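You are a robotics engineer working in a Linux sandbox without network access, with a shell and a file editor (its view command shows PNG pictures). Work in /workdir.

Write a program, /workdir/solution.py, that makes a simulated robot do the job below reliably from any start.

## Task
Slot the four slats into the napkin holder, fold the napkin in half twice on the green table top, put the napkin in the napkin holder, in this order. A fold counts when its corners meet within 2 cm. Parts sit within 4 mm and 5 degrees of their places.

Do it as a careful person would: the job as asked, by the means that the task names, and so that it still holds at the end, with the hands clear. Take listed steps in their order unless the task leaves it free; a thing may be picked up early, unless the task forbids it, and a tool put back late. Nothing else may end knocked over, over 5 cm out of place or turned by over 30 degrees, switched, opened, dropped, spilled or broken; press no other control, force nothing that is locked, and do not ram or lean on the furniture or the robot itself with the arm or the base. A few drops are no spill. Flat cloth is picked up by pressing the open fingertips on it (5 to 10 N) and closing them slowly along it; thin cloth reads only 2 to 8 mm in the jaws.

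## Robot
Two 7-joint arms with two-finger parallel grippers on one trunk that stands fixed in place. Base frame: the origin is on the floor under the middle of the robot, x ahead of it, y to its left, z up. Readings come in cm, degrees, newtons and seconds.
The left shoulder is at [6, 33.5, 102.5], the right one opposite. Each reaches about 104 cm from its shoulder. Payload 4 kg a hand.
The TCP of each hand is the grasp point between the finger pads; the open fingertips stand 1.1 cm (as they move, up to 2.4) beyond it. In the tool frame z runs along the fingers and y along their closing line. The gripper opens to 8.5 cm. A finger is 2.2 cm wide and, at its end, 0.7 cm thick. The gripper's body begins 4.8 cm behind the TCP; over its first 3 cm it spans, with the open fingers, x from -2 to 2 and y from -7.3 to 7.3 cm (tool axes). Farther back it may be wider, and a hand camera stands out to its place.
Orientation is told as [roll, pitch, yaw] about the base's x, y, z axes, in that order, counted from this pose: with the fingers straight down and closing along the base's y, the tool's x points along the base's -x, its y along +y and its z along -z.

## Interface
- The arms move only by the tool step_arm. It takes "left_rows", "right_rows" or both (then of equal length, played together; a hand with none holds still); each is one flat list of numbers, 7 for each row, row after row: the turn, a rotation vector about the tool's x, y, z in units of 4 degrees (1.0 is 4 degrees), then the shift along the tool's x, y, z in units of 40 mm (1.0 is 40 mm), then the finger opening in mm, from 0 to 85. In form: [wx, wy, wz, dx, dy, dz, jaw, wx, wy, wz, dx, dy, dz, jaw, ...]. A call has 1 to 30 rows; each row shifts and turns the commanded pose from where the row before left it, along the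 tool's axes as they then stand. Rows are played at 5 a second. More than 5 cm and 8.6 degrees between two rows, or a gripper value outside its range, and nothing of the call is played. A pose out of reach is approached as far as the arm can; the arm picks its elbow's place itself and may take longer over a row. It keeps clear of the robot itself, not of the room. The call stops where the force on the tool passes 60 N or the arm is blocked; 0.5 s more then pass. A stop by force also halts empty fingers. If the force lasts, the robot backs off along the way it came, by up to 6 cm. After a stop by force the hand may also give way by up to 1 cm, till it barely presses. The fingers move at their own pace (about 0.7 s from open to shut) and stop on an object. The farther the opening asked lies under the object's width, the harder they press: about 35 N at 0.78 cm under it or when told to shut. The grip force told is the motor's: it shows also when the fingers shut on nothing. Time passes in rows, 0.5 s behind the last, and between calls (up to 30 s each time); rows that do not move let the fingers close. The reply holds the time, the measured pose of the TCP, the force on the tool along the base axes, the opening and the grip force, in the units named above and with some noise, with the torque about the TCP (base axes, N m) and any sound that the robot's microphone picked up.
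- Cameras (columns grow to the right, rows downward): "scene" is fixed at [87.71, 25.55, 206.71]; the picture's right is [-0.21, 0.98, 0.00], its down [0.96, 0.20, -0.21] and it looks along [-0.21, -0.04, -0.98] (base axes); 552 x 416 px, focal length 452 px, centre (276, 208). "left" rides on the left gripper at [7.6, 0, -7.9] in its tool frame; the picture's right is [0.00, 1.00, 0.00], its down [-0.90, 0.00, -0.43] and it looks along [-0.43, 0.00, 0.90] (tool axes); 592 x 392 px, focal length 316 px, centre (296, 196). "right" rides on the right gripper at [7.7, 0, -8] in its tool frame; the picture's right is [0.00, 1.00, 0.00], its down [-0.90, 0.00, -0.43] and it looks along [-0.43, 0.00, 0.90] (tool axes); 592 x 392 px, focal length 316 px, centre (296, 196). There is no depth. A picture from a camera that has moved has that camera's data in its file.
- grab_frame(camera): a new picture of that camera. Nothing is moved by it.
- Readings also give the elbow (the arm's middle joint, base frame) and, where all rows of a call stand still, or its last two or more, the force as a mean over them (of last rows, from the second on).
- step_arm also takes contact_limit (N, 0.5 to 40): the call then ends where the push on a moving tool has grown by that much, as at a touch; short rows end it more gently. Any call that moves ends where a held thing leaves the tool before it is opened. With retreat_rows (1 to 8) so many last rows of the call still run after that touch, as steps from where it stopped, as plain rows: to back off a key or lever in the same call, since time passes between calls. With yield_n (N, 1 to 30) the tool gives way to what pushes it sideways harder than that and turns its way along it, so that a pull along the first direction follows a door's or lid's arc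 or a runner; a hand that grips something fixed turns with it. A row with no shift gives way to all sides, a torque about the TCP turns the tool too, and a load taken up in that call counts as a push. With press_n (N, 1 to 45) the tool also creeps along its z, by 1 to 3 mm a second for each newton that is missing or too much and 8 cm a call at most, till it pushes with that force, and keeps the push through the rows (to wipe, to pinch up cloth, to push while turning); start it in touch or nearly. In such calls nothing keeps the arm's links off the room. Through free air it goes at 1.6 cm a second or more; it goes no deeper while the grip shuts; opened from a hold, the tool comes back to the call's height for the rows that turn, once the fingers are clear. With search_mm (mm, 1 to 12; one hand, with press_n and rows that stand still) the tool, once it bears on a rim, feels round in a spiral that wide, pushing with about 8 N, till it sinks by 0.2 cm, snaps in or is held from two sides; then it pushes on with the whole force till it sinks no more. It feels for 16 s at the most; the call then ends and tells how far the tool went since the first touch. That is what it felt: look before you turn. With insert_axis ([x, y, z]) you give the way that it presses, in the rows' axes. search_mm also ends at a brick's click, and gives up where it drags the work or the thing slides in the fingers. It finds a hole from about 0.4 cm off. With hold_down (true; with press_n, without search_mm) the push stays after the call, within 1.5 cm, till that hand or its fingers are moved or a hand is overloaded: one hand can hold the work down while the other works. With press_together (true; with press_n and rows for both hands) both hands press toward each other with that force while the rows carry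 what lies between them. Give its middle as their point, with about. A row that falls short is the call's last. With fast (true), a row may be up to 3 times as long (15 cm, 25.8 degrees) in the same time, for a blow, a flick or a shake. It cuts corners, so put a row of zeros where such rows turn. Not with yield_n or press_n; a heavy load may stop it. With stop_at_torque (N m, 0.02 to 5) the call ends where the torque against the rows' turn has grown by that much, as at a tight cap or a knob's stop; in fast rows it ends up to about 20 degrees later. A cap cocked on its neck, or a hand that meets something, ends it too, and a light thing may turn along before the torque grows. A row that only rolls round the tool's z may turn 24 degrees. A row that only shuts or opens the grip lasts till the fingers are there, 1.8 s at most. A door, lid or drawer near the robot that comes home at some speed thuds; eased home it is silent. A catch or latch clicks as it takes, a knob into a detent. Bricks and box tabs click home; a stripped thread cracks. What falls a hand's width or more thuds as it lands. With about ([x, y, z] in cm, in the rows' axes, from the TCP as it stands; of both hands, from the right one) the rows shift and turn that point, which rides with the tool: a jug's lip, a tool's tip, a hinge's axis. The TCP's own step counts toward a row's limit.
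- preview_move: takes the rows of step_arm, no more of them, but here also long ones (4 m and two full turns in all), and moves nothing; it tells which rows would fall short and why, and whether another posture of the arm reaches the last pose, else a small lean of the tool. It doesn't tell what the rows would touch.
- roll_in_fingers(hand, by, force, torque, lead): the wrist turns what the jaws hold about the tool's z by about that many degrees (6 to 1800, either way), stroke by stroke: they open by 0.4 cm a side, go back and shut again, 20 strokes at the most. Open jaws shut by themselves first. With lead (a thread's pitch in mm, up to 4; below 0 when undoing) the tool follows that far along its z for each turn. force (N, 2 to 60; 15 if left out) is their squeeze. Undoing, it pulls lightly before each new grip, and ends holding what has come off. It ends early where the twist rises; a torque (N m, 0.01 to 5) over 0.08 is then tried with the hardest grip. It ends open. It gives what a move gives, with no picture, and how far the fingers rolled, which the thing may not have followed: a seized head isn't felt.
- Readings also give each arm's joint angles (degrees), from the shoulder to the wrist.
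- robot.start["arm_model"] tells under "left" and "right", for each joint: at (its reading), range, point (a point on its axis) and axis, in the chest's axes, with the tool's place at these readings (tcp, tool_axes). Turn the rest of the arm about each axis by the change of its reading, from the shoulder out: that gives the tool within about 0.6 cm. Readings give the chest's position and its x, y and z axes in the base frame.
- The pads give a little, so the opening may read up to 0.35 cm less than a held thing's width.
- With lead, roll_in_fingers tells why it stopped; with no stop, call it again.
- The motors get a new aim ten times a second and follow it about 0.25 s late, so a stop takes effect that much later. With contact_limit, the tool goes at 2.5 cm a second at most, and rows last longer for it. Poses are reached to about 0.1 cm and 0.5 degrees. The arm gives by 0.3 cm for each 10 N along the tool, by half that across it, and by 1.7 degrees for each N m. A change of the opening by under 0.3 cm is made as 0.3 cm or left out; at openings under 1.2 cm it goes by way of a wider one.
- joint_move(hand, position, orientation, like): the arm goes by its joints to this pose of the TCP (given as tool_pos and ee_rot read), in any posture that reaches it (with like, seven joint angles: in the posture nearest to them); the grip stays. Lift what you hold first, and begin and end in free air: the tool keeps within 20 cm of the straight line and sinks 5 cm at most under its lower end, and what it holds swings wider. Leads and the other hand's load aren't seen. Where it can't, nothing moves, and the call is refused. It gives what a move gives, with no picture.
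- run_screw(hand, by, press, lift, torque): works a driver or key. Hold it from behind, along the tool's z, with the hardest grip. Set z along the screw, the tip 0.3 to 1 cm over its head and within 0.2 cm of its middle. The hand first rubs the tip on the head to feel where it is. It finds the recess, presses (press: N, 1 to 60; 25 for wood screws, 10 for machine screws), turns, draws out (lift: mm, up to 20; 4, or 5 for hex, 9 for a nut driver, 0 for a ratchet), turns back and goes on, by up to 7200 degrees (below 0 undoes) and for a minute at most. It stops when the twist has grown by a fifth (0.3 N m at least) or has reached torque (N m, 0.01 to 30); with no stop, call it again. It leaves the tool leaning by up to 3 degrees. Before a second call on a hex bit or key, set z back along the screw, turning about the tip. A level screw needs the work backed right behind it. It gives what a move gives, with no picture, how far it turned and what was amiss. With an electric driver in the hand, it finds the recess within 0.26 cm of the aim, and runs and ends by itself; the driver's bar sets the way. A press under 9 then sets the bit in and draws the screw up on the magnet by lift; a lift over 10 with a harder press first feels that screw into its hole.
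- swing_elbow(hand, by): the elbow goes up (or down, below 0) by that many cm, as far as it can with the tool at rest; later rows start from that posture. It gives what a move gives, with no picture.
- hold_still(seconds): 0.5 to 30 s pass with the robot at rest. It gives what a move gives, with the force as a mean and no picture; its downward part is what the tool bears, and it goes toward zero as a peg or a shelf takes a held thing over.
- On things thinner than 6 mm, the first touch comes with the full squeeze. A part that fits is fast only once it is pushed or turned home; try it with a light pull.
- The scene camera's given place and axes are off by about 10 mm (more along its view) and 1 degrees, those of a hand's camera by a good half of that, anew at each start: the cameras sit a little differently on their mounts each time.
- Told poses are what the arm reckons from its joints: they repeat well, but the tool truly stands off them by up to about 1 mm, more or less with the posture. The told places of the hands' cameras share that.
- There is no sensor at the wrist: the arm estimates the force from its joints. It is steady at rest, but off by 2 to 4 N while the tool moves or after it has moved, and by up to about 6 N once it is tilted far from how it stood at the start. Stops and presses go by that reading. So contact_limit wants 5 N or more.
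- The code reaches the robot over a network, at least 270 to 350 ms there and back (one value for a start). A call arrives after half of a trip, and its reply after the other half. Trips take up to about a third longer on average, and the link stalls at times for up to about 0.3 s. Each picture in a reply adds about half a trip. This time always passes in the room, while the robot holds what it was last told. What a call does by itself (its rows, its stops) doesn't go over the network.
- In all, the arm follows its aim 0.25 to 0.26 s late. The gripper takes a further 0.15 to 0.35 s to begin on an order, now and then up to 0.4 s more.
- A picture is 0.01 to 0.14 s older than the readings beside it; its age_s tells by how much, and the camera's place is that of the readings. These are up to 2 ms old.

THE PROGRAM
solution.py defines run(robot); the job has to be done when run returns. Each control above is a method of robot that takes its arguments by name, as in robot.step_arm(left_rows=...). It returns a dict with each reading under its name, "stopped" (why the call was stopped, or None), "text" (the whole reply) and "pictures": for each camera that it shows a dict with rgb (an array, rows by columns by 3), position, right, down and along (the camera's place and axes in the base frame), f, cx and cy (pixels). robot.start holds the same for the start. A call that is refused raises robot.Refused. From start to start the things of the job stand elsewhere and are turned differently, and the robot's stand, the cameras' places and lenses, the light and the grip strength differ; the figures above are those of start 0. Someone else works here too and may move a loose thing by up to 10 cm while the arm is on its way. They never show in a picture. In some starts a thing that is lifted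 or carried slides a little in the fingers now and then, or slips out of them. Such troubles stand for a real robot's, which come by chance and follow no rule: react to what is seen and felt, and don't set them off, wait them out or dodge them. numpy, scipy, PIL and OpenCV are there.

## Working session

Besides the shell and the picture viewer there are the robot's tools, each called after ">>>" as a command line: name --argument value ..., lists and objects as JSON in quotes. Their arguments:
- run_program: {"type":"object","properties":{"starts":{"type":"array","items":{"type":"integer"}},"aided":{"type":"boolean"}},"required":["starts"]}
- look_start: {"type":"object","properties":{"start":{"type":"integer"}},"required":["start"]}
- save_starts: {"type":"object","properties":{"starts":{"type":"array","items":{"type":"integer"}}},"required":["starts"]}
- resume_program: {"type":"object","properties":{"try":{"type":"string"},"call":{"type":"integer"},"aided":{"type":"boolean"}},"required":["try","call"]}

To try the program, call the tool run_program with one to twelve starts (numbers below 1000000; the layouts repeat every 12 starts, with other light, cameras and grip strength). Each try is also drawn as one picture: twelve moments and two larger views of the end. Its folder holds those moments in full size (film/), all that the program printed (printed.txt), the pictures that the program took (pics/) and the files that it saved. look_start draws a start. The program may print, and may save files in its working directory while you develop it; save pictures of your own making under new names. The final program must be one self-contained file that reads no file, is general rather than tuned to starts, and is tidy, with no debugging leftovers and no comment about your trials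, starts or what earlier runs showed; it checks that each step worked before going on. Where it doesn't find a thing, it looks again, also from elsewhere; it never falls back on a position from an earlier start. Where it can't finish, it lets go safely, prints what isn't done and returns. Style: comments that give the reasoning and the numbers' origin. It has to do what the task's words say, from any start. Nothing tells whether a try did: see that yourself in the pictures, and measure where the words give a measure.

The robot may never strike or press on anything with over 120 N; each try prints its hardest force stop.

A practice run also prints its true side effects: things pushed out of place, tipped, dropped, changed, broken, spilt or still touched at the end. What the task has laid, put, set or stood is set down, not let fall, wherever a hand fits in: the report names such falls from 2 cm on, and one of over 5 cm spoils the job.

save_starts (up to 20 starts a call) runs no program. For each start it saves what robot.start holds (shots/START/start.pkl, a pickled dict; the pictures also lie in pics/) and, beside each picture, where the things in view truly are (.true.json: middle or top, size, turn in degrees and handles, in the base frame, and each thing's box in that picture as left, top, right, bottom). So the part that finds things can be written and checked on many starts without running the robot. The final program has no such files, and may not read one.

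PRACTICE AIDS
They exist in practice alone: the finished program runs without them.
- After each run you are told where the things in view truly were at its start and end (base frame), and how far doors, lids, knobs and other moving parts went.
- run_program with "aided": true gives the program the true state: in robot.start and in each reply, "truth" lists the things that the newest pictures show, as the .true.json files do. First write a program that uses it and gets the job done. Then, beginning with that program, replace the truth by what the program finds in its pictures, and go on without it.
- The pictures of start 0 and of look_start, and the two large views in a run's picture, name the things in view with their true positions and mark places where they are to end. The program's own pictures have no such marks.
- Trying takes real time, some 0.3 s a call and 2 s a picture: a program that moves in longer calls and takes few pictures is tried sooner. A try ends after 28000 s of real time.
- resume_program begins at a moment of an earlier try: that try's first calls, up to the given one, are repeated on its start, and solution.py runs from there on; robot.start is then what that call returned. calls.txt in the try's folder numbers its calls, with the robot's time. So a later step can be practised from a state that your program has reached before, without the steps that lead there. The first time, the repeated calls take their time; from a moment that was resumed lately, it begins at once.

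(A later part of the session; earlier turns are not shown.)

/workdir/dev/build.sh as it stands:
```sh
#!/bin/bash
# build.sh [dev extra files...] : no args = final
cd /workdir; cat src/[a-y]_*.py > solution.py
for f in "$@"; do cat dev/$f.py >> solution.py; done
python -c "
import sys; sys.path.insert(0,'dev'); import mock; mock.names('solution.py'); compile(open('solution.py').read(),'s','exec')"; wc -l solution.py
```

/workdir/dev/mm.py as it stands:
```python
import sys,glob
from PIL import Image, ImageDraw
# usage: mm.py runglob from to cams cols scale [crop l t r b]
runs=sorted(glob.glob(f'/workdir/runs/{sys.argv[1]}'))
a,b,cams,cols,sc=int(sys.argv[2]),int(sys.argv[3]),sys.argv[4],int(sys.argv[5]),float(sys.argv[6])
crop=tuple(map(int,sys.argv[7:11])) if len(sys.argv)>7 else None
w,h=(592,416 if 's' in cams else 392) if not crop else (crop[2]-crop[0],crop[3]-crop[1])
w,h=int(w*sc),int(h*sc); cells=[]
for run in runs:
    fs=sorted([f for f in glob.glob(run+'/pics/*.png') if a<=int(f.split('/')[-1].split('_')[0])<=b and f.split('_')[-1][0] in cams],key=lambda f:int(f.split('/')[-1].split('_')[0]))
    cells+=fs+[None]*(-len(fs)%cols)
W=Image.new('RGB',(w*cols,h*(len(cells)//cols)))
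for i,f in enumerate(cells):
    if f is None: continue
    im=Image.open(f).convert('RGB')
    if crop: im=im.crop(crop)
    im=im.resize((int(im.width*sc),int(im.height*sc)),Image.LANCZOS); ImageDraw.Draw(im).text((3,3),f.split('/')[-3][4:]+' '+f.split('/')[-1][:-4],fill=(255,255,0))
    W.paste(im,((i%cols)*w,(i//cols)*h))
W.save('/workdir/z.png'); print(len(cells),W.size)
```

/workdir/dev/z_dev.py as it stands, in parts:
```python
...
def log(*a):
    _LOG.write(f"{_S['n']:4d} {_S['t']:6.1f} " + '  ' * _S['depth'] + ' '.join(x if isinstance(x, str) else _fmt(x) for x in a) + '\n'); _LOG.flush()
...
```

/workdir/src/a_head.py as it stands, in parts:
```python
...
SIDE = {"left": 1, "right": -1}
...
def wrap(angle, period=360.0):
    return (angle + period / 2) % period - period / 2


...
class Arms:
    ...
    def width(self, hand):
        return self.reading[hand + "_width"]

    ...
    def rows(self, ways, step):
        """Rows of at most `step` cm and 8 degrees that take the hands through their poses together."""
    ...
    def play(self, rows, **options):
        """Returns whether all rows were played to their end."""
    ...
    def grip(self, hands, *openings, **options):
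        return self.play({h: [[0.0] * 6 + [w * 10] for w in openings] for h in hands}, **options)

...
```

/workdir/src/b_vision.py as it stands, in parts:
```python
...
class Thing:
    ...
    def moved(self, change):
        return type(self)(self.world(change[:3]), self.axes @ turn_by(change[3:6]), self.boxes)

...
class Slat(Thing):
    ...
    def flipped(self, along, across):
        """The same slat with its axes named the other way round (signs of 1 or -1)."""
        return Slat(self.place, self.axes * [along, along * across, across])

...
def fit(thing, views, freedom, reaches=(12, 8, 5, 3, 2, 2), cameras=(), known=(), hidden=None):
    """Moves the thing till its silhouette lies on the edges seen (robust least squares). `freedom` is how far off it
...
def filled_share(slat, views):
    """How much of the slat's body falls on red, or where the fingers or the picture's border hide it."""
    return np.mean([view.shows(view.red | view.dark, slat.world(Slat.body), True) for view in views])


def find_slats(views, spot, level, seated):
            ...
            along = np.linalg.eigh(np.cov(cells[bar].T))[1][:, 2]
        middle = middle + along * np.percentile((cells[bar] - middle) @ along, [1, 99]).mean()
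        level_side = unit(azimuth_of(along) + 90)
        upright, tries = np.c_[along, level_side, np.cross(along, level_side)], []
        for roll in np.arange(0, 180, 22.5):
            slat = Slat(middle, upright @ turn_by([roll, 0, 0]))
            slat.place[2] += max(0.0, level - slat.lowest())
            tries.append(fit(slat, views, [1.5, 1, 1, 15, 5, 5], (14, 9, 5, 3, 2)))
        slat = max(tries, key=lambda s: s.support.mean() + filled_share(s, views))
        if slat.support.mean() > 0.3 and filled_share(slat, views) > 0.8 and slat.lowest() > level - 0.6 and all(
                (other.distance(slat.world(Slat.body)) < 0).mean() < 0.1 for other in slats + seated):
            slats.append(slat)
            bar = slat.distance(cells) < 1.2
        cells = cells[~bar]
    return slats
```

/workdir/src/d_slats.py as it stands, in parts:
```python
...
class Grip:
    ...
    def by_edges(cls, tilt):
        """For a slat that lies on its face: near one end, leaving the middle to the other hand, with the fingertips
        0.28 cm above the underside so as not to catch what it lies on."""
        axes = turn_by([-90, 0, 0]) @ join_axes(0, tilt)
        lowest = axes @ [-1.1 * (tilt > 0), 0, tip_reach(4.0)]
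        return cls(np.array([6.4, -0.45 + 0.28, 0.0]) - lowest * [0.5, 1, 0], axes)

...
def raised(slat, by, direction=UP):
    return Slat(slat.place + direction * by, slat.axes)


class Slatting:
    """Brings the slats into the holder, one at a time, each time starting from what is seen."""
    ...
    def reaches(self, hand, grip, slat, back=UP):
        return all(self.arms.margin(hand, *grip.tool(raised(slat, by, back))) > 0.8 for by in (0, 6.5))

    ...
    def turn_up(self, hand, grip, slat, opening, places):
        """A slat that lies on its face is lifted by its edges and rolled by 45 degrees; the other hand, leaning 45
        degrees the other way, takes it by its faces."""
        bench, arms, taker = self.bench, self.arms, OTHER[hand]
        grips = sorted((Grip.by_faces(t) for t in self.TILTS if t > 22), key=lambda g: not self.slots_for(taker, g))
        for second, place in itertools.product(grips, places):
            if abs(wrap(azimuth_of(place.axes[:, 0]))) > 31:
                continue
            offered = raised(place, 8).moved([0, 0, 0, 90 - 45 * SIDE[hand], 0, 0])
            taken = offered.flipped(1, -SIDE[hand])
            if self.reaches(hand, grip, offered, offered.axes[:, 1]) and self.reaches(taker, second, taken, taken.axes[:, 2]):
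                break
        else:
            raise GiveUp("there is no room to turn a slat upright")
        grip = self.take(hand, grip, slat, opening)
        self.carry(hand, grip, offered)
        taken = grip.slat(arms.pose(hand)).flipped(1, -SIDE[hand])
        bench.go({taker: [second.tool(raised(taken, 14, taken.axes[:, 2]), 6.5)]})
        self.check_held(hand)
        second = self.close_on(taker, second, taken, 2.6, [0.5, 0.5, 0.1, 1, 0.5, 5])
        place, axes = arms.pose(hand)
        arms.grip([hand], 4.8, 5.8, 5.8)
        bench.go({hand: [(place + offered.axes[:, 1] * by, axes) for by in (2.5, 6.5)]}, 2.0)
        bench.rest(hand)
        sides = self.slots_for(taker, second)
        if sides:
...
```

```bash
cd /workdir; awk '$1>=44' runs/019_start24/log.txt | grep -v -E 'pic |fit S.*s\[0.0\]' | cut -c1-230 | head -90; grep -h -E '!!|@@|##' runs/019_start2[57]/log.txt | grep -v 'changed by as much' | cut -c1-200
```

```text
  44  106.0 mv 7 l[65.9,50.81,96.45][124,-15,21] F[-1.5,0.8,1.0] w8.52 j[-28,104,-99]
  46  107.3 > find_slats [view, view, view] [64.0, 53.68, 75.99] 73.99 []
  46  107.3 < find_slats [S[68.62, 50.5, 76.38] y-126.3 p-0.1 r12.8 s[0.45, 0.57, 0.92], S[60.03, 56.8, 76.48] y-126.2 p0.5 r-1.3 s[0.65, 0.38, 0.82], S[62.71, 54.82, 76.43] y-126.3 p-0.1 r174.7 s[0.69, 0.22, 0.89], S[65.57, 52.72
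  46  107.3 > handle [S[68.62, 50.5, 76.38] y-126.3 p-0.1 r12.8 s[0.45, 0.57, 0.92], S[60.03, 56.8, 76.48] y-126.2 p0.5 r-1.3 s[0.65, 0.38, 0.82], S[62.71, 54.82, 76.43] y-126.3 p-0.1 r174.7 s[0.69, 0.22, 0.89], S[65.57, 52.72, 76
  46  107.3   > take left G[0.2, 0.0, 2.0][0.0, 30.0, 0.0] S[60.03, 56.8, 76.48] y53.8 p-0.5 r1.3 sNone 2.00
  46  107.3     > close_on left G[0.2, 0.0, 2.0][0.0, 30.0, 0.0] S[60.03, 56.8, 76.48] y53.8 p-0.5 r1.3 sNone 2.00 [0.40, 0.20, 0.15, 1, 1, 1]
  47  112.3       mv 13 l[60.41,56.89,84.98][53,16,25] F[-1.8,0.2,0.4] w6.52 j[-21,21,-21]
  49  113.7       fit S[60.01, 56.71, 76.49] y53.8 p-0.5 r0.1 s[0.88] d [-0.09, -0.03, 0.01]
  50  116.5       mv 4 l[60.16,56.89,82.24][54,18,24] F[-0.5,0.5,-0.6] w1.96 j[-23,15,-19]
  51  119.0       mv 5 l[60.11,56.94,78.48][54,17,24] F[-1.2,-0.8,1.8] w1.96 j[-24,11,-19] contact_limit=9
  52  121.1       mv 3 l[60.15,56.85,78.44][54,17,24] F[-1.6,-0.5,1.2] w0.88 j[-24,10,-19]
  52  121.1     < close_on G[0.18, -0.0, 1.95][0.0, 30.2, 0.0] cpu0.1
  53  122.8     mv 4 l[60.2,56.9,85.06][54,17,24] F[-0.3,-1.8,-0.8] w0.88 j[-22,20,-20]
  53  122.8   < take G[0.18, -0.0, 1.95][0.0, 30.2, 0.0] cpu0.1
  53  122.8   > seat left G[0.18, -0.0, 1.95][0.0, 30.2, 0.0] 0 -1
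  53  122.8     > carry left G[0.18, -0.0, 1.95][0.0, 30.2, 0.0] S[76.45, -7.4, 82.99] y-73.2 p-0.0 r-0.0 sNone
  54  129.2       mv 28 l[75.57,-5.45,85.41][-69,9,-27] F[2.1,-1.0,-1.9] w0.0 j[-15,61,54] ## stopped in row 28 (left hand): the held thing left the tool; the commanded pose is now the measured one
  54  129.2       !! Mishap the slat slipped out [handle:841, seat:928, carry:919, check_held:904]
  54  129.2 > let_go
  55  134.6   mv 19 l[39.1,55.46,99.49][50,0,0] F[-1.1,-0.8,0.1] w8.52 j[-9,67,-6]
  55  134.6 > inspect_holder None
  56  138.3   mv 14 r[64.36,-7.57,100.45][-54,15,-21] F[-0.6,0.2,-1.8] w8.52 j[-17,84,-70]
  58  139.7   fit H[66.44, -10.39, 74.99] y16.80 s[0.91] d [0.0, 0.04, 0.0]
  58  139.7   fit H[66.44, -10.39, 74.99] y16.80 s[0.91] d [-0.0, 0.0, 0.0]
  58  139.7 < inspect_holder view cpu0.1
  59  139.7 > loose_spots [view, view]
  59  139.7 < loose_spots [[71.06, -1.66, 75.99], [65.29, 52.79, 75.99]] cpu0.0
  60  143.6 mv 8 r[70.71,-11.62,94.38][-81,4,13] F[1.0,0.0,2.0] w8.52 j[-46,83,-77]
  63  152.7 mv 30 r[62.88,4.17,94.24][133,13,-5] F[-1.5,-1.3,0.8] w8.52 j[1,74,97]
  66  157.9 mv 10 r[70.83,-5.17,96.55][86,2,25] F[-0.1,1.5,0.8] w8.52 j[-30,80,78]
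  68  159.2 > find_slats [view, view, view] [71.06, -1.66, 75.99] 73.99 []
  68  159.2 < find_slats [S[71.02, -1.63, 75.42] y109.5 p0.2 r98.4 s[0.96, 0.97, 0.98]] cpu0.5
  68  159.2 > handle [S[71.02, -1.63, 75.42] y109.5 p0.2 r98.4 s[0.96, 0.97, 0.98]]
  69  159.2   > shift S[71.02, -1.63, 75.42] y109.5 p0.2 r-81.6 sNone [H[66.44, -10.39, 74.99] y16.80 s[0.91]]
  70  164.5     mv 13 r[70.1,-1.97,80.07][26,4,2] F[-1.1,-0.6,0.6] w0.0 j[-26,71,11]
  71  166.8     mv 6 r[69.98,-1.94,78.26][26,5,2] F[-1.4,-0.1,1.9] w0.0 j[-26,68,11] contact_limit=6 ## stopped in row 6 (right hand): the force on the tool changed by as much as was asked; the commanded pose now lies on the row's
  72  168.7     mv 5 r[68.86,0.24,78.25][26,5,2] F[0.4,-2.4,4.8] w0.0 j[-26,68,9] press_n=5
  73  170.5     mv 5 r[68.87,0.17,87.95][26,4,2] F[-1.7,0.5,-0.5] w0.0 j[-23,80,6]
  73  170.5 > inspect_holder None
  74  173.3   mv 5 r[63.18,-11.58,100.57][21,24,9] F[0.9,0.8,1.3] w8.52 j[-22,44,18]
  76  174.7   fit H[66.38, -10.37, 74.99] y16.91 s[0.91] d [-0.05, 0.04, 0.0]
  76  174.7   fit H[66.38, -10.37, 74.99] y16.91 s[0.91] d [-0.0, 0.0, 0.0]
  76  174.7 < inspect_holder view cpu0.1
  77  174.7 > loose_spots [view, view]
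  77  174.7 < loose_spots [[70.07, 0.27, 75.99], [65.25, 52.82, 75.99]] cpu0.0
  78  179.4 mv 13 r[38.94,-55.59,99.52][-50,0,0] F[-0.2,1.2,1.0] w8.52 j[-18,70,4]
  79  186.5 mv 27 l[62.41,-5.94,94.44][-146,9,9] F[-0.6,-1.9,-1.0] w8.52 j[27,93,103]
  82  195.3 mv 30 l[70.13,8.68,94.32][70,-2,-10] F[-1.2,0.1,1.2] w8.52 j[-15,92,-85]
  83  196.9 mv 3 l[70.83,10.15,94.38][92,-3,-12] F[0.3,1.1,-1.6] w8.52 j[-18,94,-105]
  86  202.5 mv 12 l[67.12,-1.62,96.47][33,22,14] F[-0.1,-1.8,-1.3] w8.52 j[13,76,-72]
  88  203.8 > find_slats [view, view, view] [70.07, 0.27, 75.99] 73.99 []
  88  203.8 < find_slats [S[70.24, 0.34, 75.34] y109.4 p0.2 r91.5 s[0.99, 0.97, 1.0]] cpu0.5
  88  203.8 > handle [S[70.24, 0.34, 75.34] y109.4 p0.2 r91.5 s[0.99, 0.97, 1.0]]
  89  203.8   > turn_up left G[6.4, 2.09, 0.0][0.0, 0.0, -90.0] S[70.24, 0.34, 75.34] y109.4 p0.2 r91.5 sNone 5.60 [S[86.49, -2.15, 75.99] y120.0 p0.0 r0.0 sNone, S[86.49, -2.15, 75.99] y-60.0 p0.0 r0.0 sNone, S[82.47, 5.84, 75.99
  89  203.8     > take left G[6.4, 2.09, 0.0][0.0, 0.0, -90.0] S[70.24, 0.34, 75.34] y109.4 p0.2 r91.5 sNone 5.60
  89  203.8       > close_on left G[6.4, 2.09, 0.0][0.0, 0.0, -90.0] S[70.24, 0.34, 75.34] y109.4 p0.2 r91.5 sNone 5.60 [0.40, 0.20, 0.15, 1, 1, 1]
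  90  209.5         mv 13 l[68.3,6.42,83.99][109,-1,0] F[-0.9,0.0,0.5] w6.52 j[-15,80,-126]
  92  210.9         fit S[70.25, 0.33, 75.41] y109.4 p0.1 r91.4 s[0.98] d [-0.01, 0.07, -0.0]
  93  213.2         mv 4 l[68.29,6.39,81.11][110,-2,0] F[-1.0,-0.7,0.1] w5.6 j[-15,77,-126]
  94  215.6         mv 5 l[68.21,6.4,77.51][110,-1,0] F[-1.4,0.8,0.9] w5.6 j[-16,72,-126] contact_limit=9
  95  218.2         mv 3 l[68.21,6.44,77.6][110,-1,0] F[-0.9,0.9,1.0] w4.0 j[-16,72,-126]
  95  218.2       < close_on G[6.44, 2.18, 0.0][-0.1, -0.1, -90.0] cpu0.1
  96  220.4       mv 4 l[68.28,6.47,83.74][110,-1,0] F[0.9,-1.4,0.8] w2.88 j[-15,79,-126] ## stopped in row 4 (left hand): the held thing left the tool; the commanded pose is now the measured one
  96  220.4     < take G[6.44, 2.18, 0.0][-0.1, -0.1, -90.0] cpu0.1
  96  220.4     > carry left G[6.44, 2.18, 0.0][-0.1, -0.1, -90.0] S[66.44, 17.8, 83.99] y30.0 p0.0 r45.0 sNone
  97  221.3       mv 22 l[68.32,6.68,83.8][108,-1,-1] F[-0.3,-0.7,-0.4] w0.0 j[-15,78,-125] ## stopped in row 1 (left hand): the held thing left the tool; the commanded pose is now the measured one
  97  221.3       !! Mishap the slat slipped out [handle:854, turn_up:983, carry:919, check_held:904]
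  97  221.3 > let_go
  98  223.4   mv 2 l[68.33,6.65,86.01][108,-1,-1] F[-0.4,-0.5,-0.5] w1.6 j[-15,81,-125]
  99  227.4   mv 15 l[38.92,55.5,99.34][50,0,0] F[-0.7,-3.1,-0.1] w8.52 j[-4,66,-11]
  99  227.4 > inspect_holder None
 100  231.9   mv 14 r[64.3,-7.62,100.44][-54,15,-21] F[0.2,-1.0,-1.4] w8.52 j[-15,84,-71]
 102  233.3   fit H[66.44, -10.41, 74.99] y16.81 s[0.9] d [0.05, -0.06, 0.0]
 102  233.3   fit H[66.44, -10.42, 74.99] y16.81 s[0.89] d [-0.0, -0.0, 0.0]
 102  233.3 < inspect_holder view cpu0.2
 103  233.3 > loose_spots [view, view]
 103  233.3 < loose_spots [[70.37, 0.35, 75.99], [65.25, 52.82, 75.99]] cpu0.0
 104  238.3 mv 14 r[38.85,-55.46,99.6][-50,0,0] F[-1.3,0.1,-0.6] w8.52 j[-18,69,4]
 105  244.2 mv 25 l[62.14,-5.19,94.16][-134,12,5] F[-1.4,-1.6,0.7] w8.52 j[35,80,83]
 108  253.2 mv 30 l[70.25,10.29,94.29][79,4,-13] F[-1.2,0.8,0.4] w8.52 j[-14,76,-90]
 111  258.9 mv 10 l[67.51,-1.43,96.56][33,21,14] F[-2.1,1.1,0.7] w8.52 j[16,77,-73]
 113  260.3 > find_slats [view, view, view] [70.37, 0.35, 75.99] 73.99 []
 113  260.3 < find_slats [S[70.46, 0.45, 75.32] y105.6 p-0.0 r93.3 s[0.98, 0.92, 0.99]] cpu0.5
 113  260.3 > handle [S[70.46, 0.45, 75.32] y105.6 p-0.0 r93.3 s[0.98, 0.92, 0.99]]
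 114  260.3   > turn_up left G[6.4, 2.09, 0.0][0.0, 0.0, -90.0] S[70.46, 0.45, 75.32] y105.6 p-0.0 r93.3 sNone 5.60 [S[82.47, 5.84, 75.99] y120.0 p0.0 r0.0 sNone, S[82.47, 5.84, 75.99] y-60.0 p0.0 r0.0 sNone, S[86.48, 1.85, 75.99]
 114  260.3     > take left G[6.4, 2.09, 0.0][0.0, 0.0, -90.0] S[70.46, 0.45, 75.32] y105.6 p-0.0 r93.3 sNone 5.60
 114  260.3       > close_on left G[6.4, 2.09, 0.0][0.0, 0.0, -90.0] S[70.46, 0.45, 75.32] y105.6 p-0.0 r93.3 sNone 5.60 [0.40, 0.20, 0.15, 1, 1, 1]
 115  265.6         mv 13 l[69.32,6.83,83.94][106,-3,-1] F[-1.9,-0.7,0.7] w6.52 j[-11,85,-124]
 117  266.9         fit S[70.49, 0.42, 75.37] y105.5 p-0.0 r93.2 s[0.96] d [-0.04, 0.05, 0.01]
 118  269.2         mv 4 l[69.01,6.63,81.15][105,-3,-1] F[0.3,-1.0,0.1] w5.64 j[-11,81,-124]
 183  402.9 @@ swing_elbow {hand:left, by:15} 
```

```bash
cd /workdir; awk '$1>=119' runs/019_start24/log.txt | grep -v -E 'pic |fit S.*s\[0.0\]' | cut -c1-230 | head -60; python dev/mm.py 019_start24 60 200 lr 4 0.5
```

```text
 119  271.6         mv 5 l[68.87,6.68,77.42][106,-3,-1] F[-2.4,-0.8,0.2] w5.64 j[-11,76,-124] contact_limit=9
 120  274.4         mv 3 l[68.89,6.61,77.48][106,-3,-1] F[-2.2,0.9,2.8] w4.04 j[-11,76,-124]
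 120  274.4       < close_on G[6.39, 2.12, 0.0][-0.0, -0.0, -90.0] cpu0.1
 121  276.1       mv 4 l[68.94,6.62,83.62][106,-3,-1] F[-1.9,-2.6,-0.9] w4.04 j[-11,85,-125]
 121  276.1     < take G[6.39, 2.12, 0.0][-0.0, -0.0, -90.0] cpu0.1
 121  276.1     > carry left G[6.39, 2.12, 0.0][-0.0, -0.0, -90.0] S[66.44, 17.8, 83.99] y30.0 p0.0 r45.0 sNone
 122  281.4       mv 22 l[71.27,22.24,85.47][30,23,-39] F[3.0,-1.4,-0.5] w4.04 j[-12,30,-9]
 122  281.4     !! Mishap a pose lies out of reach [handle:854, turn_up:985, go:560, follow:166]
 122  281.4 > let_go
 122  281.4   > set_down left
 123  281.4     !! Mishap there is no room to set a slat down [run:1057, run:745, let_go:1031, set_down:1048]
 124  284.6   mv 7 l[71.25,22.18,98.0][30,22,-39] F[0.3,-1.0,-0.3] w4.0 j[-14,44,-16]
 124  284.6   > set_down left
 125  284.6     > stand left G[6.39, 2.12, 0.0][-0.0, -0.0, -90.0] S[66.45, 13.8, 74.44] y30.0 p0.0 r90.0 sNone
 125  284.6       > carry left G[6.39, 2.12, 0.0][-0.0, -0.0, -90.0] S[66.45, 13.8, 81.44] y30.0 p0.0 r90.0 sNone
 126  288.2         mv 10 l[72.01,17.09,83.56][30,0,0] F[-1.7,-1.0,0.6] w4.0 j[11,77,-48]
 127  289.7       mv 3 l[71.95,16.99,78.72][30,0,0] F[-2.3,-1.5,-1.7] w4.0 j[11,71,-48]
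 128  292.1       mv 6 l[72.02,17.01,76.59][30,0,0] F[-0.8,-2.2,1.5] w4.0 j[11,70,-48] contact_limit=8 ## stopped in row 6 (left hand): the force on the tool changed by as much as was asked; the commanded pose now lies on the row'
 129  294.3       mv 3 l[71.97,17.03,76.51][30,0,0] F[-1.8,-1.1,1.4] w5.48 j[11,69,-48]
 130  295.6       mv 2 l[71.98,16.96,80.61][30,0,0] F[-2.4,0.2,-0.2] w5.48 j[10,74,-48]
 131  297.1       mv 3 l[71.96,17.03,86.52][30,0,0] F[-2.5,-0.8,0.5] w6.0 j[10,81,-47]
 132  301.5   mv 14 l[39.09,55.54,99.38][50,0,0] F[-2.2,-1.4,-1.3] w8.48 j[1,66,-17]
 132  301.5 > inspect_holder None
 133  305.3   mv 14 r[64.42,-7.62,100.47][-54,15,-21] F[-1.0,0.1,0.0] w8.52 j[-15,85,-72]
 135  306.8   fit H[66.45, -10.41, 74.99] y16.82 s[0.94] d [0.01, 0.0, 0.0]
 135  306.8   fit H[66.45, -10.41, 74.99] y16.82 s[0.94] d [0.0, -0.0, 0.0]
 135  306.8 < inspect_holder view cpu0.1
 136  306.8 > loose_spots [view, view]
 136  306.8 < loose_spots [[66.41, 13.23, 75.99], [65.28, 52.86, 75.99]] cpu0.0
 137  311.8 mv 14 r[39.1,-55.56,99.37][-50,0,0] F[0.3,0.4,0.0] w8.52 j[-19,69,5]
 138  318.6 mv 26 l[59.54,5.76,94.38][-138,7,11] F[0.3,-1.0,0.7] w8.48 j[45,85,84]
 141  327.6 mv 30 l[65.03,21.56,94.28][79,0,-11] F[1.8,-2.3,-1.0] w8.48 j[-6,73,-84]
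 142  329.8 mv 3 l[65.44,23.18,94.21][101,-1,-13] F[0.0,-1.1,-1.0] w8.48 j[-10,75,-102]
 145  334.6 mv 9 l[65.34,9.88,96.48][72,8,24] F[-1.7,-0.8,0.1] w8.48 j[19,92,-102]
 147  336.0 > find_slats [view, view, view] [66.41, 13.23, 75.99] 73.99 []
 147  336.0 < find_slats [S[66.47, 13.86, 74.48] y-149.9 p0.3 r83.1 s[0.98, 0.99, 0.99]] cpu0.6
 147  336.0 > handle [S[66.47, 13.86, 74.48] y-149.9 p0.3 r83.1 s[0.98, 0.99, 0.99]]
 148  336.0   > turn_up left G[6.4, 2.09, 0.0][0.0, 0.0, -90.0] S[66.47, 13.86, 74.48] y-149.9 p0.3 r83.1 sNone 5.60 [S[86.48, 1.85, 75.99] y90.0 p0.0 r0.0 sNone, S[86.48, 1.85, 75.99] y120.0 p0.0 r0.0 sNone, S[86.48, 1.85, 75.99]
 148  336.0     !! GiveUp there is no room to turn a slat upright [run:742, next_slat:769, handle:854, turn_up:981]
 148  336.0 end
20 (1184, 980)
```

View /workdir/z.png

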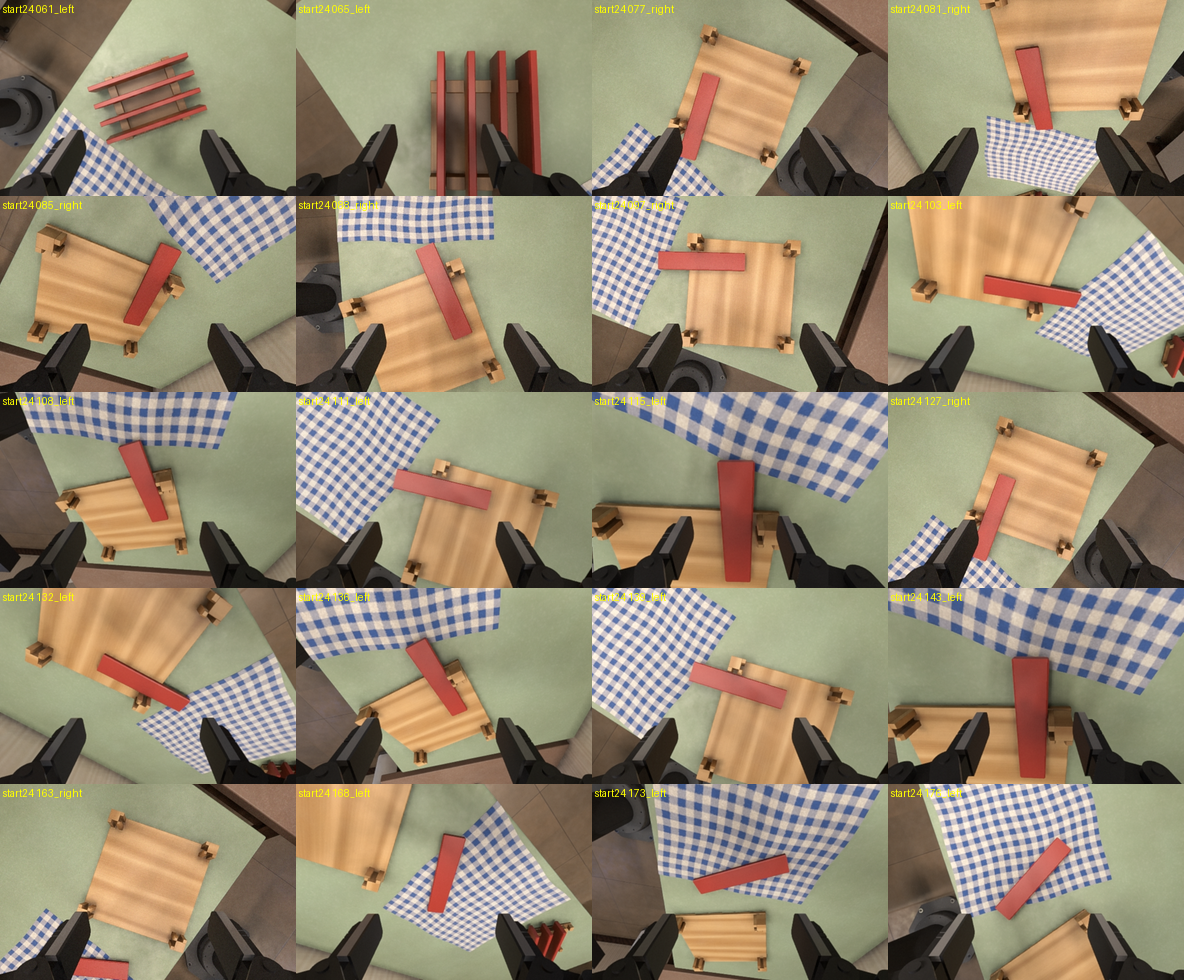

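```bash
cd /workdir; python - <<'EOF'
p='src/d_slats.py'; s=open(p).read()
s=s.replace("flipped(1, -SIDE[hand])","flipped(1, SIDE[hand])")
s=s.replace("""            if self.reaches(hand, grip, offered, offered.axes[:, 1]) and self.reaches(taker, second, taken, taken.axes[:, 2]):
""","""            if self.reaches(hand, grip, offered, offered.axes[:, 1]) and self.reaches(taker, second, taken, 2 * taken.axes[:, 2]):
""")
s=s.replace("raised(taken, 14, taken.axes[:, 2])","raised(taken, 13, taken.axes[:, 2])")
s=s.replace("0.28 cm above the underside","0.2 cm above the underside").replace("[6.4, -0.45 + 0.28, 0.0]","[5.5, -0.45 + 0.2, 0.0]")
open(p,'w').write(s)
p='src/b_vision.py'; s=open(p).read()
old=s[s.index("        slat = max(tries, key"):s.index("        if slat.support.mean() > 0.3 and")]
new='''        slat = max(tries, key=lambda s: s.support.mean() + filled_share(s, views))
        # The roll is what the pictures tell least well, and a slat cannot rest a few degrees off its edge or face.
        roll = wrap(math.degrees(math.atan2(*slat.axes[2, 1:])), 90)
        if abs(roll) < 14:
            slat = fit(slat.moved([0, 0, 0, -roll, 0, 0]), views, [1, 1, 1, 0, 2, 2], (5, 3, 2))
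'''
s=s.replace(old,new)
open(p,'w').write(s)
EOF
cat > dev/drop.py <<'EOF'

_carry = Slatting.carry; _rng = np.random.default_rng(); _D = {'n': 0}
def _dcarry(s, hand, grip, goal):
    if s.arms.width(hand) < 2 and _D['n'] < 4 and _rng.random() < 0.6:
        _D['n'] += 1; play = s.arms.play
        def p2(rows, **o):
            r = rows[hand]; k = int(len(r) * min(1, _rng.uniform(0, 1.3))); k = max(1, min(k, len(r) - 2))
            for row in r[k:]: row[6] = 25.0
            rows[hand] = r[:k + 3]; log('DROP', k, len(r)); play(rows, **o); s.arms.play = play
            s.arms.grip([hand], 0, 0); return False
        s.arms.play = p2
    return _carry(s, hand, grip, goal)
Slatting.carry = _dcarry
EOF
dev/build.sh z_dev drop
```

```text
1155 solution.py
```

>>> run_program --starts '[24,26,28,29]' --aided true

```text
start 24: the program ran to its end; ended at 374 s after 152 calls; force stops 0; side effects: none; picture: runs/020_start24/film.png
truly, at the start (base frame, cm): napkin holder middle [66.6, -10.3, 76.1], turned -163.0 degrees; side slat middle [60.0, 56.8, 76.6], turned -126.0 degrees; side slat middle [62.8, 54.8, 76.6], turned -126.0 degrees; side slat middle [65.5, 52.7, 76.6], turned -126.0 degrees; side slat middle [68.3, 50.7, 76.6], turned -126.0 degrees; napkin middle [67.0, 25.1, 74.0], its own corners [[50.9, 42.4, 74.1], [50.0, 10.2, 74.1], [82.2, 8.5, 74.1], [83.2, 40.8, 74.1]], 100% lying open; green table top top [79.8, 25.0, 74.0], turned -90.0 degrees; napkin holder top [66.6, -10.3, 75.0], turned -163.0 degrees; slotted block middle [64.2, 53.8, 74.9], turned -126.0 degrees
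truly, at the end (base frame, cm): napkin holder middle [66.6, -10.3, 76.1], turned -163.0 degrees; side slat middle [66.2, 15.1, 74.5], turned 7.0 degrees; side slat middle [62.8, 54.8, 76.6], turned -126.0 degrees; side slat middle [65.5, 52.7, 76.6], turned -126.0 degrees; side slat middle [68.3, 50.7, 76.6], turned -126.0 degrees; napkin middle [67.0, 25.2, 74.0], its own corners [[51.0, 42.5, 74.1], [50.0, 10.2, 74.1], [82.2, 8.5, 74.1], [83.2, 40.8, 74.1]], 100% lying open; green table top top [79.8, 25.0, 74.0], turned -90.0 degrees; napkin holder top [66.6, -10.3, 75.0], turned -163.0 degrees; blue cased muffin middle [48.3, -61.5, 77.1], turned -129.0 degrees; muffin board middle [60.3, -69.5, 74.4], turned -90.0 degrees
Not finished: there is no room to turn a slat upright

start 26: the program ran to its end; ended at 334 s after 151 calls; force stops 0; side effects: none; picture: runs/020_start26/film.png
truly, at the start (base frame, cm): napkin holder middle [67.8, -7.5, 76.1], turned 89.0 degrees; side slat middle [63.6, 58.1, 76.6], turned -122.0 degrees; side slat middle [66.5, 56.3, 76.6], turned -122.0 degrees; side slat middle [69.4, 54.5, 76.6], turned -122.0 degrees; side slat middle [72.3, 52.7, 76.6], turned -122.0 degrees; napkin middle [76.3, 25.7, 74.0], its own corners [[60.7, 43.4, 74.1], [58.9, 11.1, 74.1], [91.1, 8.7, 74.1], [92.9, 41.0, 74.1]], 100% lying open; green table top top [79.8, 25.0, 74.0], turned -90.0 degrees; napkin holder top [67.8, -7.5, 75.0], turned 89.0 degrees; slotted block middle [68.0, 55.4, 74.9], turned -122.0 degrees
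truly, at the end (base frame, cm): napkin holder middle [67.7, -7.4, 76.1], turned 89.0 degrees; side slat middle [68.0, 3.0, 77.0], turned 179.0 degrees; side slat middle [57.4, -7.2, 77.0], turned 89.0 degrees; side slat middle [69.2, 12.2, 74.5], turned -155.0 degrees; side slat middle [72.3, 52.7, 76.6], turned -122.0 degrees; napkin middle [76.3, 25.7, 74.0], its own corners [[60.7, 43.4, 74.1], [58.9, 11.1, 74.1], [91.1, 8.7, 74.1], [92.9, 41.0, 74.1]], 100% lying open; green table top top [79.8, 25.0, 74.0], turned -90.0 degrees; napkin holder top [67.7, -7.4, 75.0], turned 89.0 degrees; blue cased muffin middle [48.3, -61.5, 77.1], turned -129.0 degrees; muffin board middle [60.3, -69.5, 74.4], turned -90.0 degrees
Not finished: there is no room to turn a slat upright

start 28: the program ran to its end; ended at 671 s after 313 calls; force stops 0; side effects: none; picture: runs/020_start28/film.png
truly, at the start (base frame, cm): napkin holder middle [71.3, -13.0, 76.1], turned -146.0 degrees; side slat middle [58.3, 53.5, 76.6], turned -100.0 degrees; side slat middle [61.7, 52.9, 76.6], turned -100.0 degrees; side slat middle [65.0, 52.3, 76.6], turned -100.0 degrees; side slat middle [68.4, 51.7, 76.6], turned -100.0 degrees; napkin middle [74.4, 24.7, 74.0], its own corners [[56.8, 40.4, 74.1], [58.9, 8.2, 74.1], [91.1, 9.6, 74.1], [89.1, 41.8, 74.1]], 100% lying open; green table top top [79.8, 25.0, 74.0], turned -90.0 degrees; napkin holder top [71.3, -13.0, 75.0], turned -146.0 degrees; slotted block middle [63.3, 52.6, 74.9], turned -100.0 degrees
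truly, at the end (base frame, cm): napkin holder middle [71.1, -13.0, 76.1], turned -145.0 degrees; side slat middle [79.7, -7.1, 77.0], turned -55.0 degrees; side slat middle [65.2, -4.5, 77.0], turned 35.0 degrees; side slat middle [62.6, -19.0, 77.0], turned -55.0 degrees; side slat middle [77.1, -21.5, 77.0], turned -145.0 degrees; napkin middle [74.5, 24.7, 74.0], its own corners [[56.8, 40.4, 74.1], [59.0, 8.1, 74.1], [91.1, 9.6, 74.1], [89.1, 41.8, 74.1]], 100% lying open; green table top top [79.8, 25.0, 74.0], turned -90.0 degrees; napkin holder top [71.1, -13.0, 75.0], turned -145.0 degrees; blue cased muffin middle [48.3, -61.5, 77.1], turned -129.0 degrees; red cased muffin middle [48.3, -69.5, 77.1], turned 106.0 degrees; green cased muffin middle [56.3, -61.5, 77.1], turned 12.0 degrees; blue cased muffin middle [56.3, -69.5, 77.1], turned -113.0 degrees; green cased muffin middle [64.3, -61.5, 77.1], turned -160.0 degrees; slotted block middle [63.4, 52.6, 74.9], turned -100.0 degrees; muffin board middle [60.3, -69.5, 74.4], turned -90.0 degrees; red cased muffin middle [64.3, -69.5, 77.1], turned 90.0 degrees

start 29: the program ran to its end; ended at 604 s after 269 calls; force stops 0; side effects: none; picture: runs/020_start29/film.png
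truly, at the start (base frame, cm): napkin holder middle [64.1, -9.2, 76.1], turned 2.0 degrees; side slat middle [57.2, 52.8, 76.6], turned -73.0 degrees; side slat middle [60.4, 53.8, 76.6], turned -73.0 degrees; side slat middle [63.7, 54.8, 76.6], turned -73.0 degrees; side slat middle [66.9, 55.8, 76.6], turned -73.0 degrees; napkin middle [70.3, 24.9, 74.0], its own corners [[53.8, 41.9, 74.1], [53.6, 9.5, 74.1], [85.9, 8.6, 74.1], [86.2, 41.0, 74.1]], 100% lying open; green table top top [79.8, 25.0, 74.0], turned -90.0 degrees; napkin holder top [64.1, -9.2, 75.0], turned 2.0 degrees; slotted block middle [62.1, 54.3, 74.9], turned -73.0 degrees
truly, at the end (base frame, cm):
```

```bash
cd /workdir; cat > dev/ev.sh <<'EOF'
#!/bin/bash
# ev.sh RUNGLOB [regex] [width]
for d in /workdir/runs/$1; do echo "== ${d##*/}"; grep -E "${2:-!!|@@|##|DROP|> (turn_up|shift|stand|seat)|Traceback|Error}" $d/log.txt | grep -v 'changed by as much' | sed -E 's/ sNone//g; s/ +/ /g' | cut -c1-${3:-170}; done
EOF
chmod +x dev/ev.sh; dev/ev.sh '020*'
```

```text
== 020_start24
 53 124.3 > seat left G[-0.09, 0.0, 2.1][0.0, 32.2, 0.0] 0 -1
 54 127.5 mv 29 l[66.95,29.55,87.84][0,15,2] F[2.0,0.0,-0.3] w0.0 j[-13,43,5] ## stopped in row 13 (left hand): the held thing left the tool; the commanded pose is now th
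 54 127.5 !! Mishap the slat slipped out [seat:932, _dcarry:1154, carry:923, check_held:908]
 77 180.4 > seat left G[1.51, -0.0, 1.7][0.0, 18.0, 0.0] 1 -1
 77 180.4 DROP 4 11
 79 184.8 !! Mishap the slat slipped out [seat:932, _dcarry:1154, carry:923, check_held:908]
 103 237.7 > seat left G[-0.85, -0.0, 2.16][0.0, 35.8, 0.0] 0 -1
 103 237.7 DROP 17 23
 105 244.4 !! Mishap the slat slipped out [seat:932, _dcarry:1154, carry:923, check_held:908]
 120 274.0 > turn_up right G[5.5, 2.01, 0.0][0.0, 0.0, -90.0] S[73.89, -3.3, 75.38] y167.2 p0.4 r90.0 5.60 [S[90.5, -10.14, 75.99] y90.0 p0.0 r0.0, S[90.5, -10.14, 75.99]
 129 299.2 mv 2 r[72.02,12.41,85.44][0,0,45] F[-0.6,-1.7,1.9] w2.76 j[-52,67,-1] ## heard: thud ## stopped in row 2 (right hand): the held thing left the tool; the comman
 129 299.2 !! Mishap the slat could not be carried there [handle:858, turn_up:987, _dcarry:1154, carry:925]
 130 299.2 > stand right G[5.47, 2.07, -0.0][-0.2, -0.4, -90.0] S[86.46, 5.85, 75.99] y90.0 p0.0 r0.0
 132 309.3 !! Mishap the slat slipped out [stand:966, _dcarry:1154, carry:923, check_held:908]
 134 317.3 @@ swing_elbow {hand:right, by:15} 
 136 338.2 @@ joint_move {hand:right, position:[39.01, -55.44, 99.62], orientation:[0.10, 0.10, 130.30], like:[33.50, 25.00, 0.00, 90.00, 0.00, 66.33 ..7]} 
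 152 371.6 > turn_up left G[5.5, 2.01, 0.0][0.0, 0.0, -90.0] S[66.22, 15.06, 74.45] y-173.1 p0.3 r90.0 5.60 [S[86.48, -2.15, 75.99] y120.0 p0.0 r0.0, S[86.48, -2.15, 75.9
 152 371.6 !! GiveUp there is no room to turn a slat upright [run:746, next_slat:773, handle:858, turn_up:985]
== 020_start26
 52 117.9 > seat left G[0.22, -0.0, 2.06][0.0, 30.0, 0.0] 1 -1
 52 117.9 DROP 15 17
 54 125.2 !! Mishap the slat slipped out [seat:932, _dcarry:1154, carry:923, check_held:908]
 77 176.1 > seat left G[0.23, 0.0, 2.04][0.0, 30.3, 0.0] 1 -1
 77 176.1 DROP 1 2
 79 179.4 !! Mishap the slat slipped out [seat:932, _dcarry:1154, carry:923, check_held:908]
 102 231.1 > seat left G[0.25, -0.0, 1.98][0.0, 29.9, 0.0] 2 1
 132 289.8 > seat left G[0.22, 0.0, 2.01][0.0, 30.0, 0.0] 3 1
 132 289.8 DROP 11 22
 134 295.1 !! Mishap the slat slipped out [seat:932, _dcarry:1154, carry:923, check_held:908]
 151 332.1 > turn_up left G[5.5, 2.01, 0.0][0.0, 0.0, -90.0] S[69.21, 12.27, 74.56] y-154.7 p0.4 r90.0 5.60 [S[90.19, -6.86, 76.03] y90.0 p0.0 r0.0, S[90.19, -6.86, 76.03
 151 332.1 !! GiveUp there is no room to turn a slat upright [run:746, next_slat:773, handle:858, turn_up:985]
== 020_start28
 52 117.4 !! Mishap the slat is not in the fingers [next_slat:773, handle:844, take:901, close_on:888]
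 77 174.9 > seat left G[0.21, -0.0, 1.99][0.0, 29.9, 0.0] 0 -1
 105 229.5 !! Mishap the slat is not in the fingers [next_slat:773, handle:844, take:901, close_on:888]
 128 277.6 !! Mishap the slat is not in the fingers [next_slat:773, handle:844, take:901, close_on:888]
 153 333.5 > seat left G[0.16, -0.0, 2.05][0.0, 30.0, 0.0] 1 -1
 184 400.8 > seat left G[0.46, 0.0, 1.92][0.0, 27.9, 0.0] 2 1
 198 430.1 @@ swing_elbow {hand:left, by:15} 
 216 470.8 > seat left G[0.51, 0.0, 1.94][0.0, 27.9, 0.0] 2 1
 246 521.8 > stand left G[0.21, 0.0, 2.02][0.0, 29.8, 0.0] S[66.0, 9.56, 76.06] y30.0 p0.0 r0.0
 276 596.0 > seat right G[0.44, -0.0, 1.91][0.0, 27.8, 0.0] 3 1
 276 596.0 DROP 7 11
 278 600.5 !! Mishap the slat slipped out [seat:932, _dcarry:1154, carry:923, check_held:908]
 301 648.4 > seat right G[-0.51, 0.0, 2.08][0.0, 33.8, 0.0] 3 1
== 020_start29
 52 118.5 > seat left G[0.2, 0.0, 2.02][0.0, 30.0, 0.0] 1 -1
 52 118.5 DROP 24 26
 54 126.8 !! Mishap the slat slipped out [seat:932, _dcarry:1154, carry:923, check_held:908]
 72 168.2 > turn_up left G[5.5, 2.01, 0.0][0.0, 0.0, -90.0] S[66.56, 4.62, 75.21] y-148.1 p3.3 r90.0 5.60 [S[86.28, -10.53, 76.05] y90.0 p0.0 r0.0, S[86.28, -10.53, 76.05
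 91 218.2 > seat right G[0.23, 0.0, 2.08][0.0, 30.5, 0.0] 0 1
 91 218.2 DROP 15 17
 93 225.9 !! Mishap the slat slipped out [seat:932, _dcarry:1154, carry:923, check_held:908]
 96 235.4 @@ swing_elbow {hand:right, by:15} 
 117 284.5 > seat left G[-3.96, -0.0, 2.51][0.0, 52.0, 0.0] 0 -1
 146 337.6 > seat left G[0.15, 0.0, 1.97][0.0, 30.0, 0.0] 1 -1
 146 337.6 DROP 15 26
 148 344.3 !! Mishap the slat slipped out [seat:932, _dcarry:1154, carry:923, check_held:908]
 172 400.4 > seat left G[0.27, 0.0, 1.99][0.0, 29.9, 0.0] 1 -1
 172 400.4 DROP 30 32
 175 410.9 !! Mishap the slat slipped out [seat:932, _dcarry:1154, carry:923, check_held:908]
 198 462.8 > seat left G[0.29, 0.0, 1.96][0.0, 30.1, 0.0] 1 -1
 227 516.5 > seat left G[0.26, -0.0, 1.98][0.0, 29.9, 0.0] 2 1
 257 576.5 > seat left G[0.15, 0.0, 2.05][0.0, 30.3, 0.0] 3 1
```

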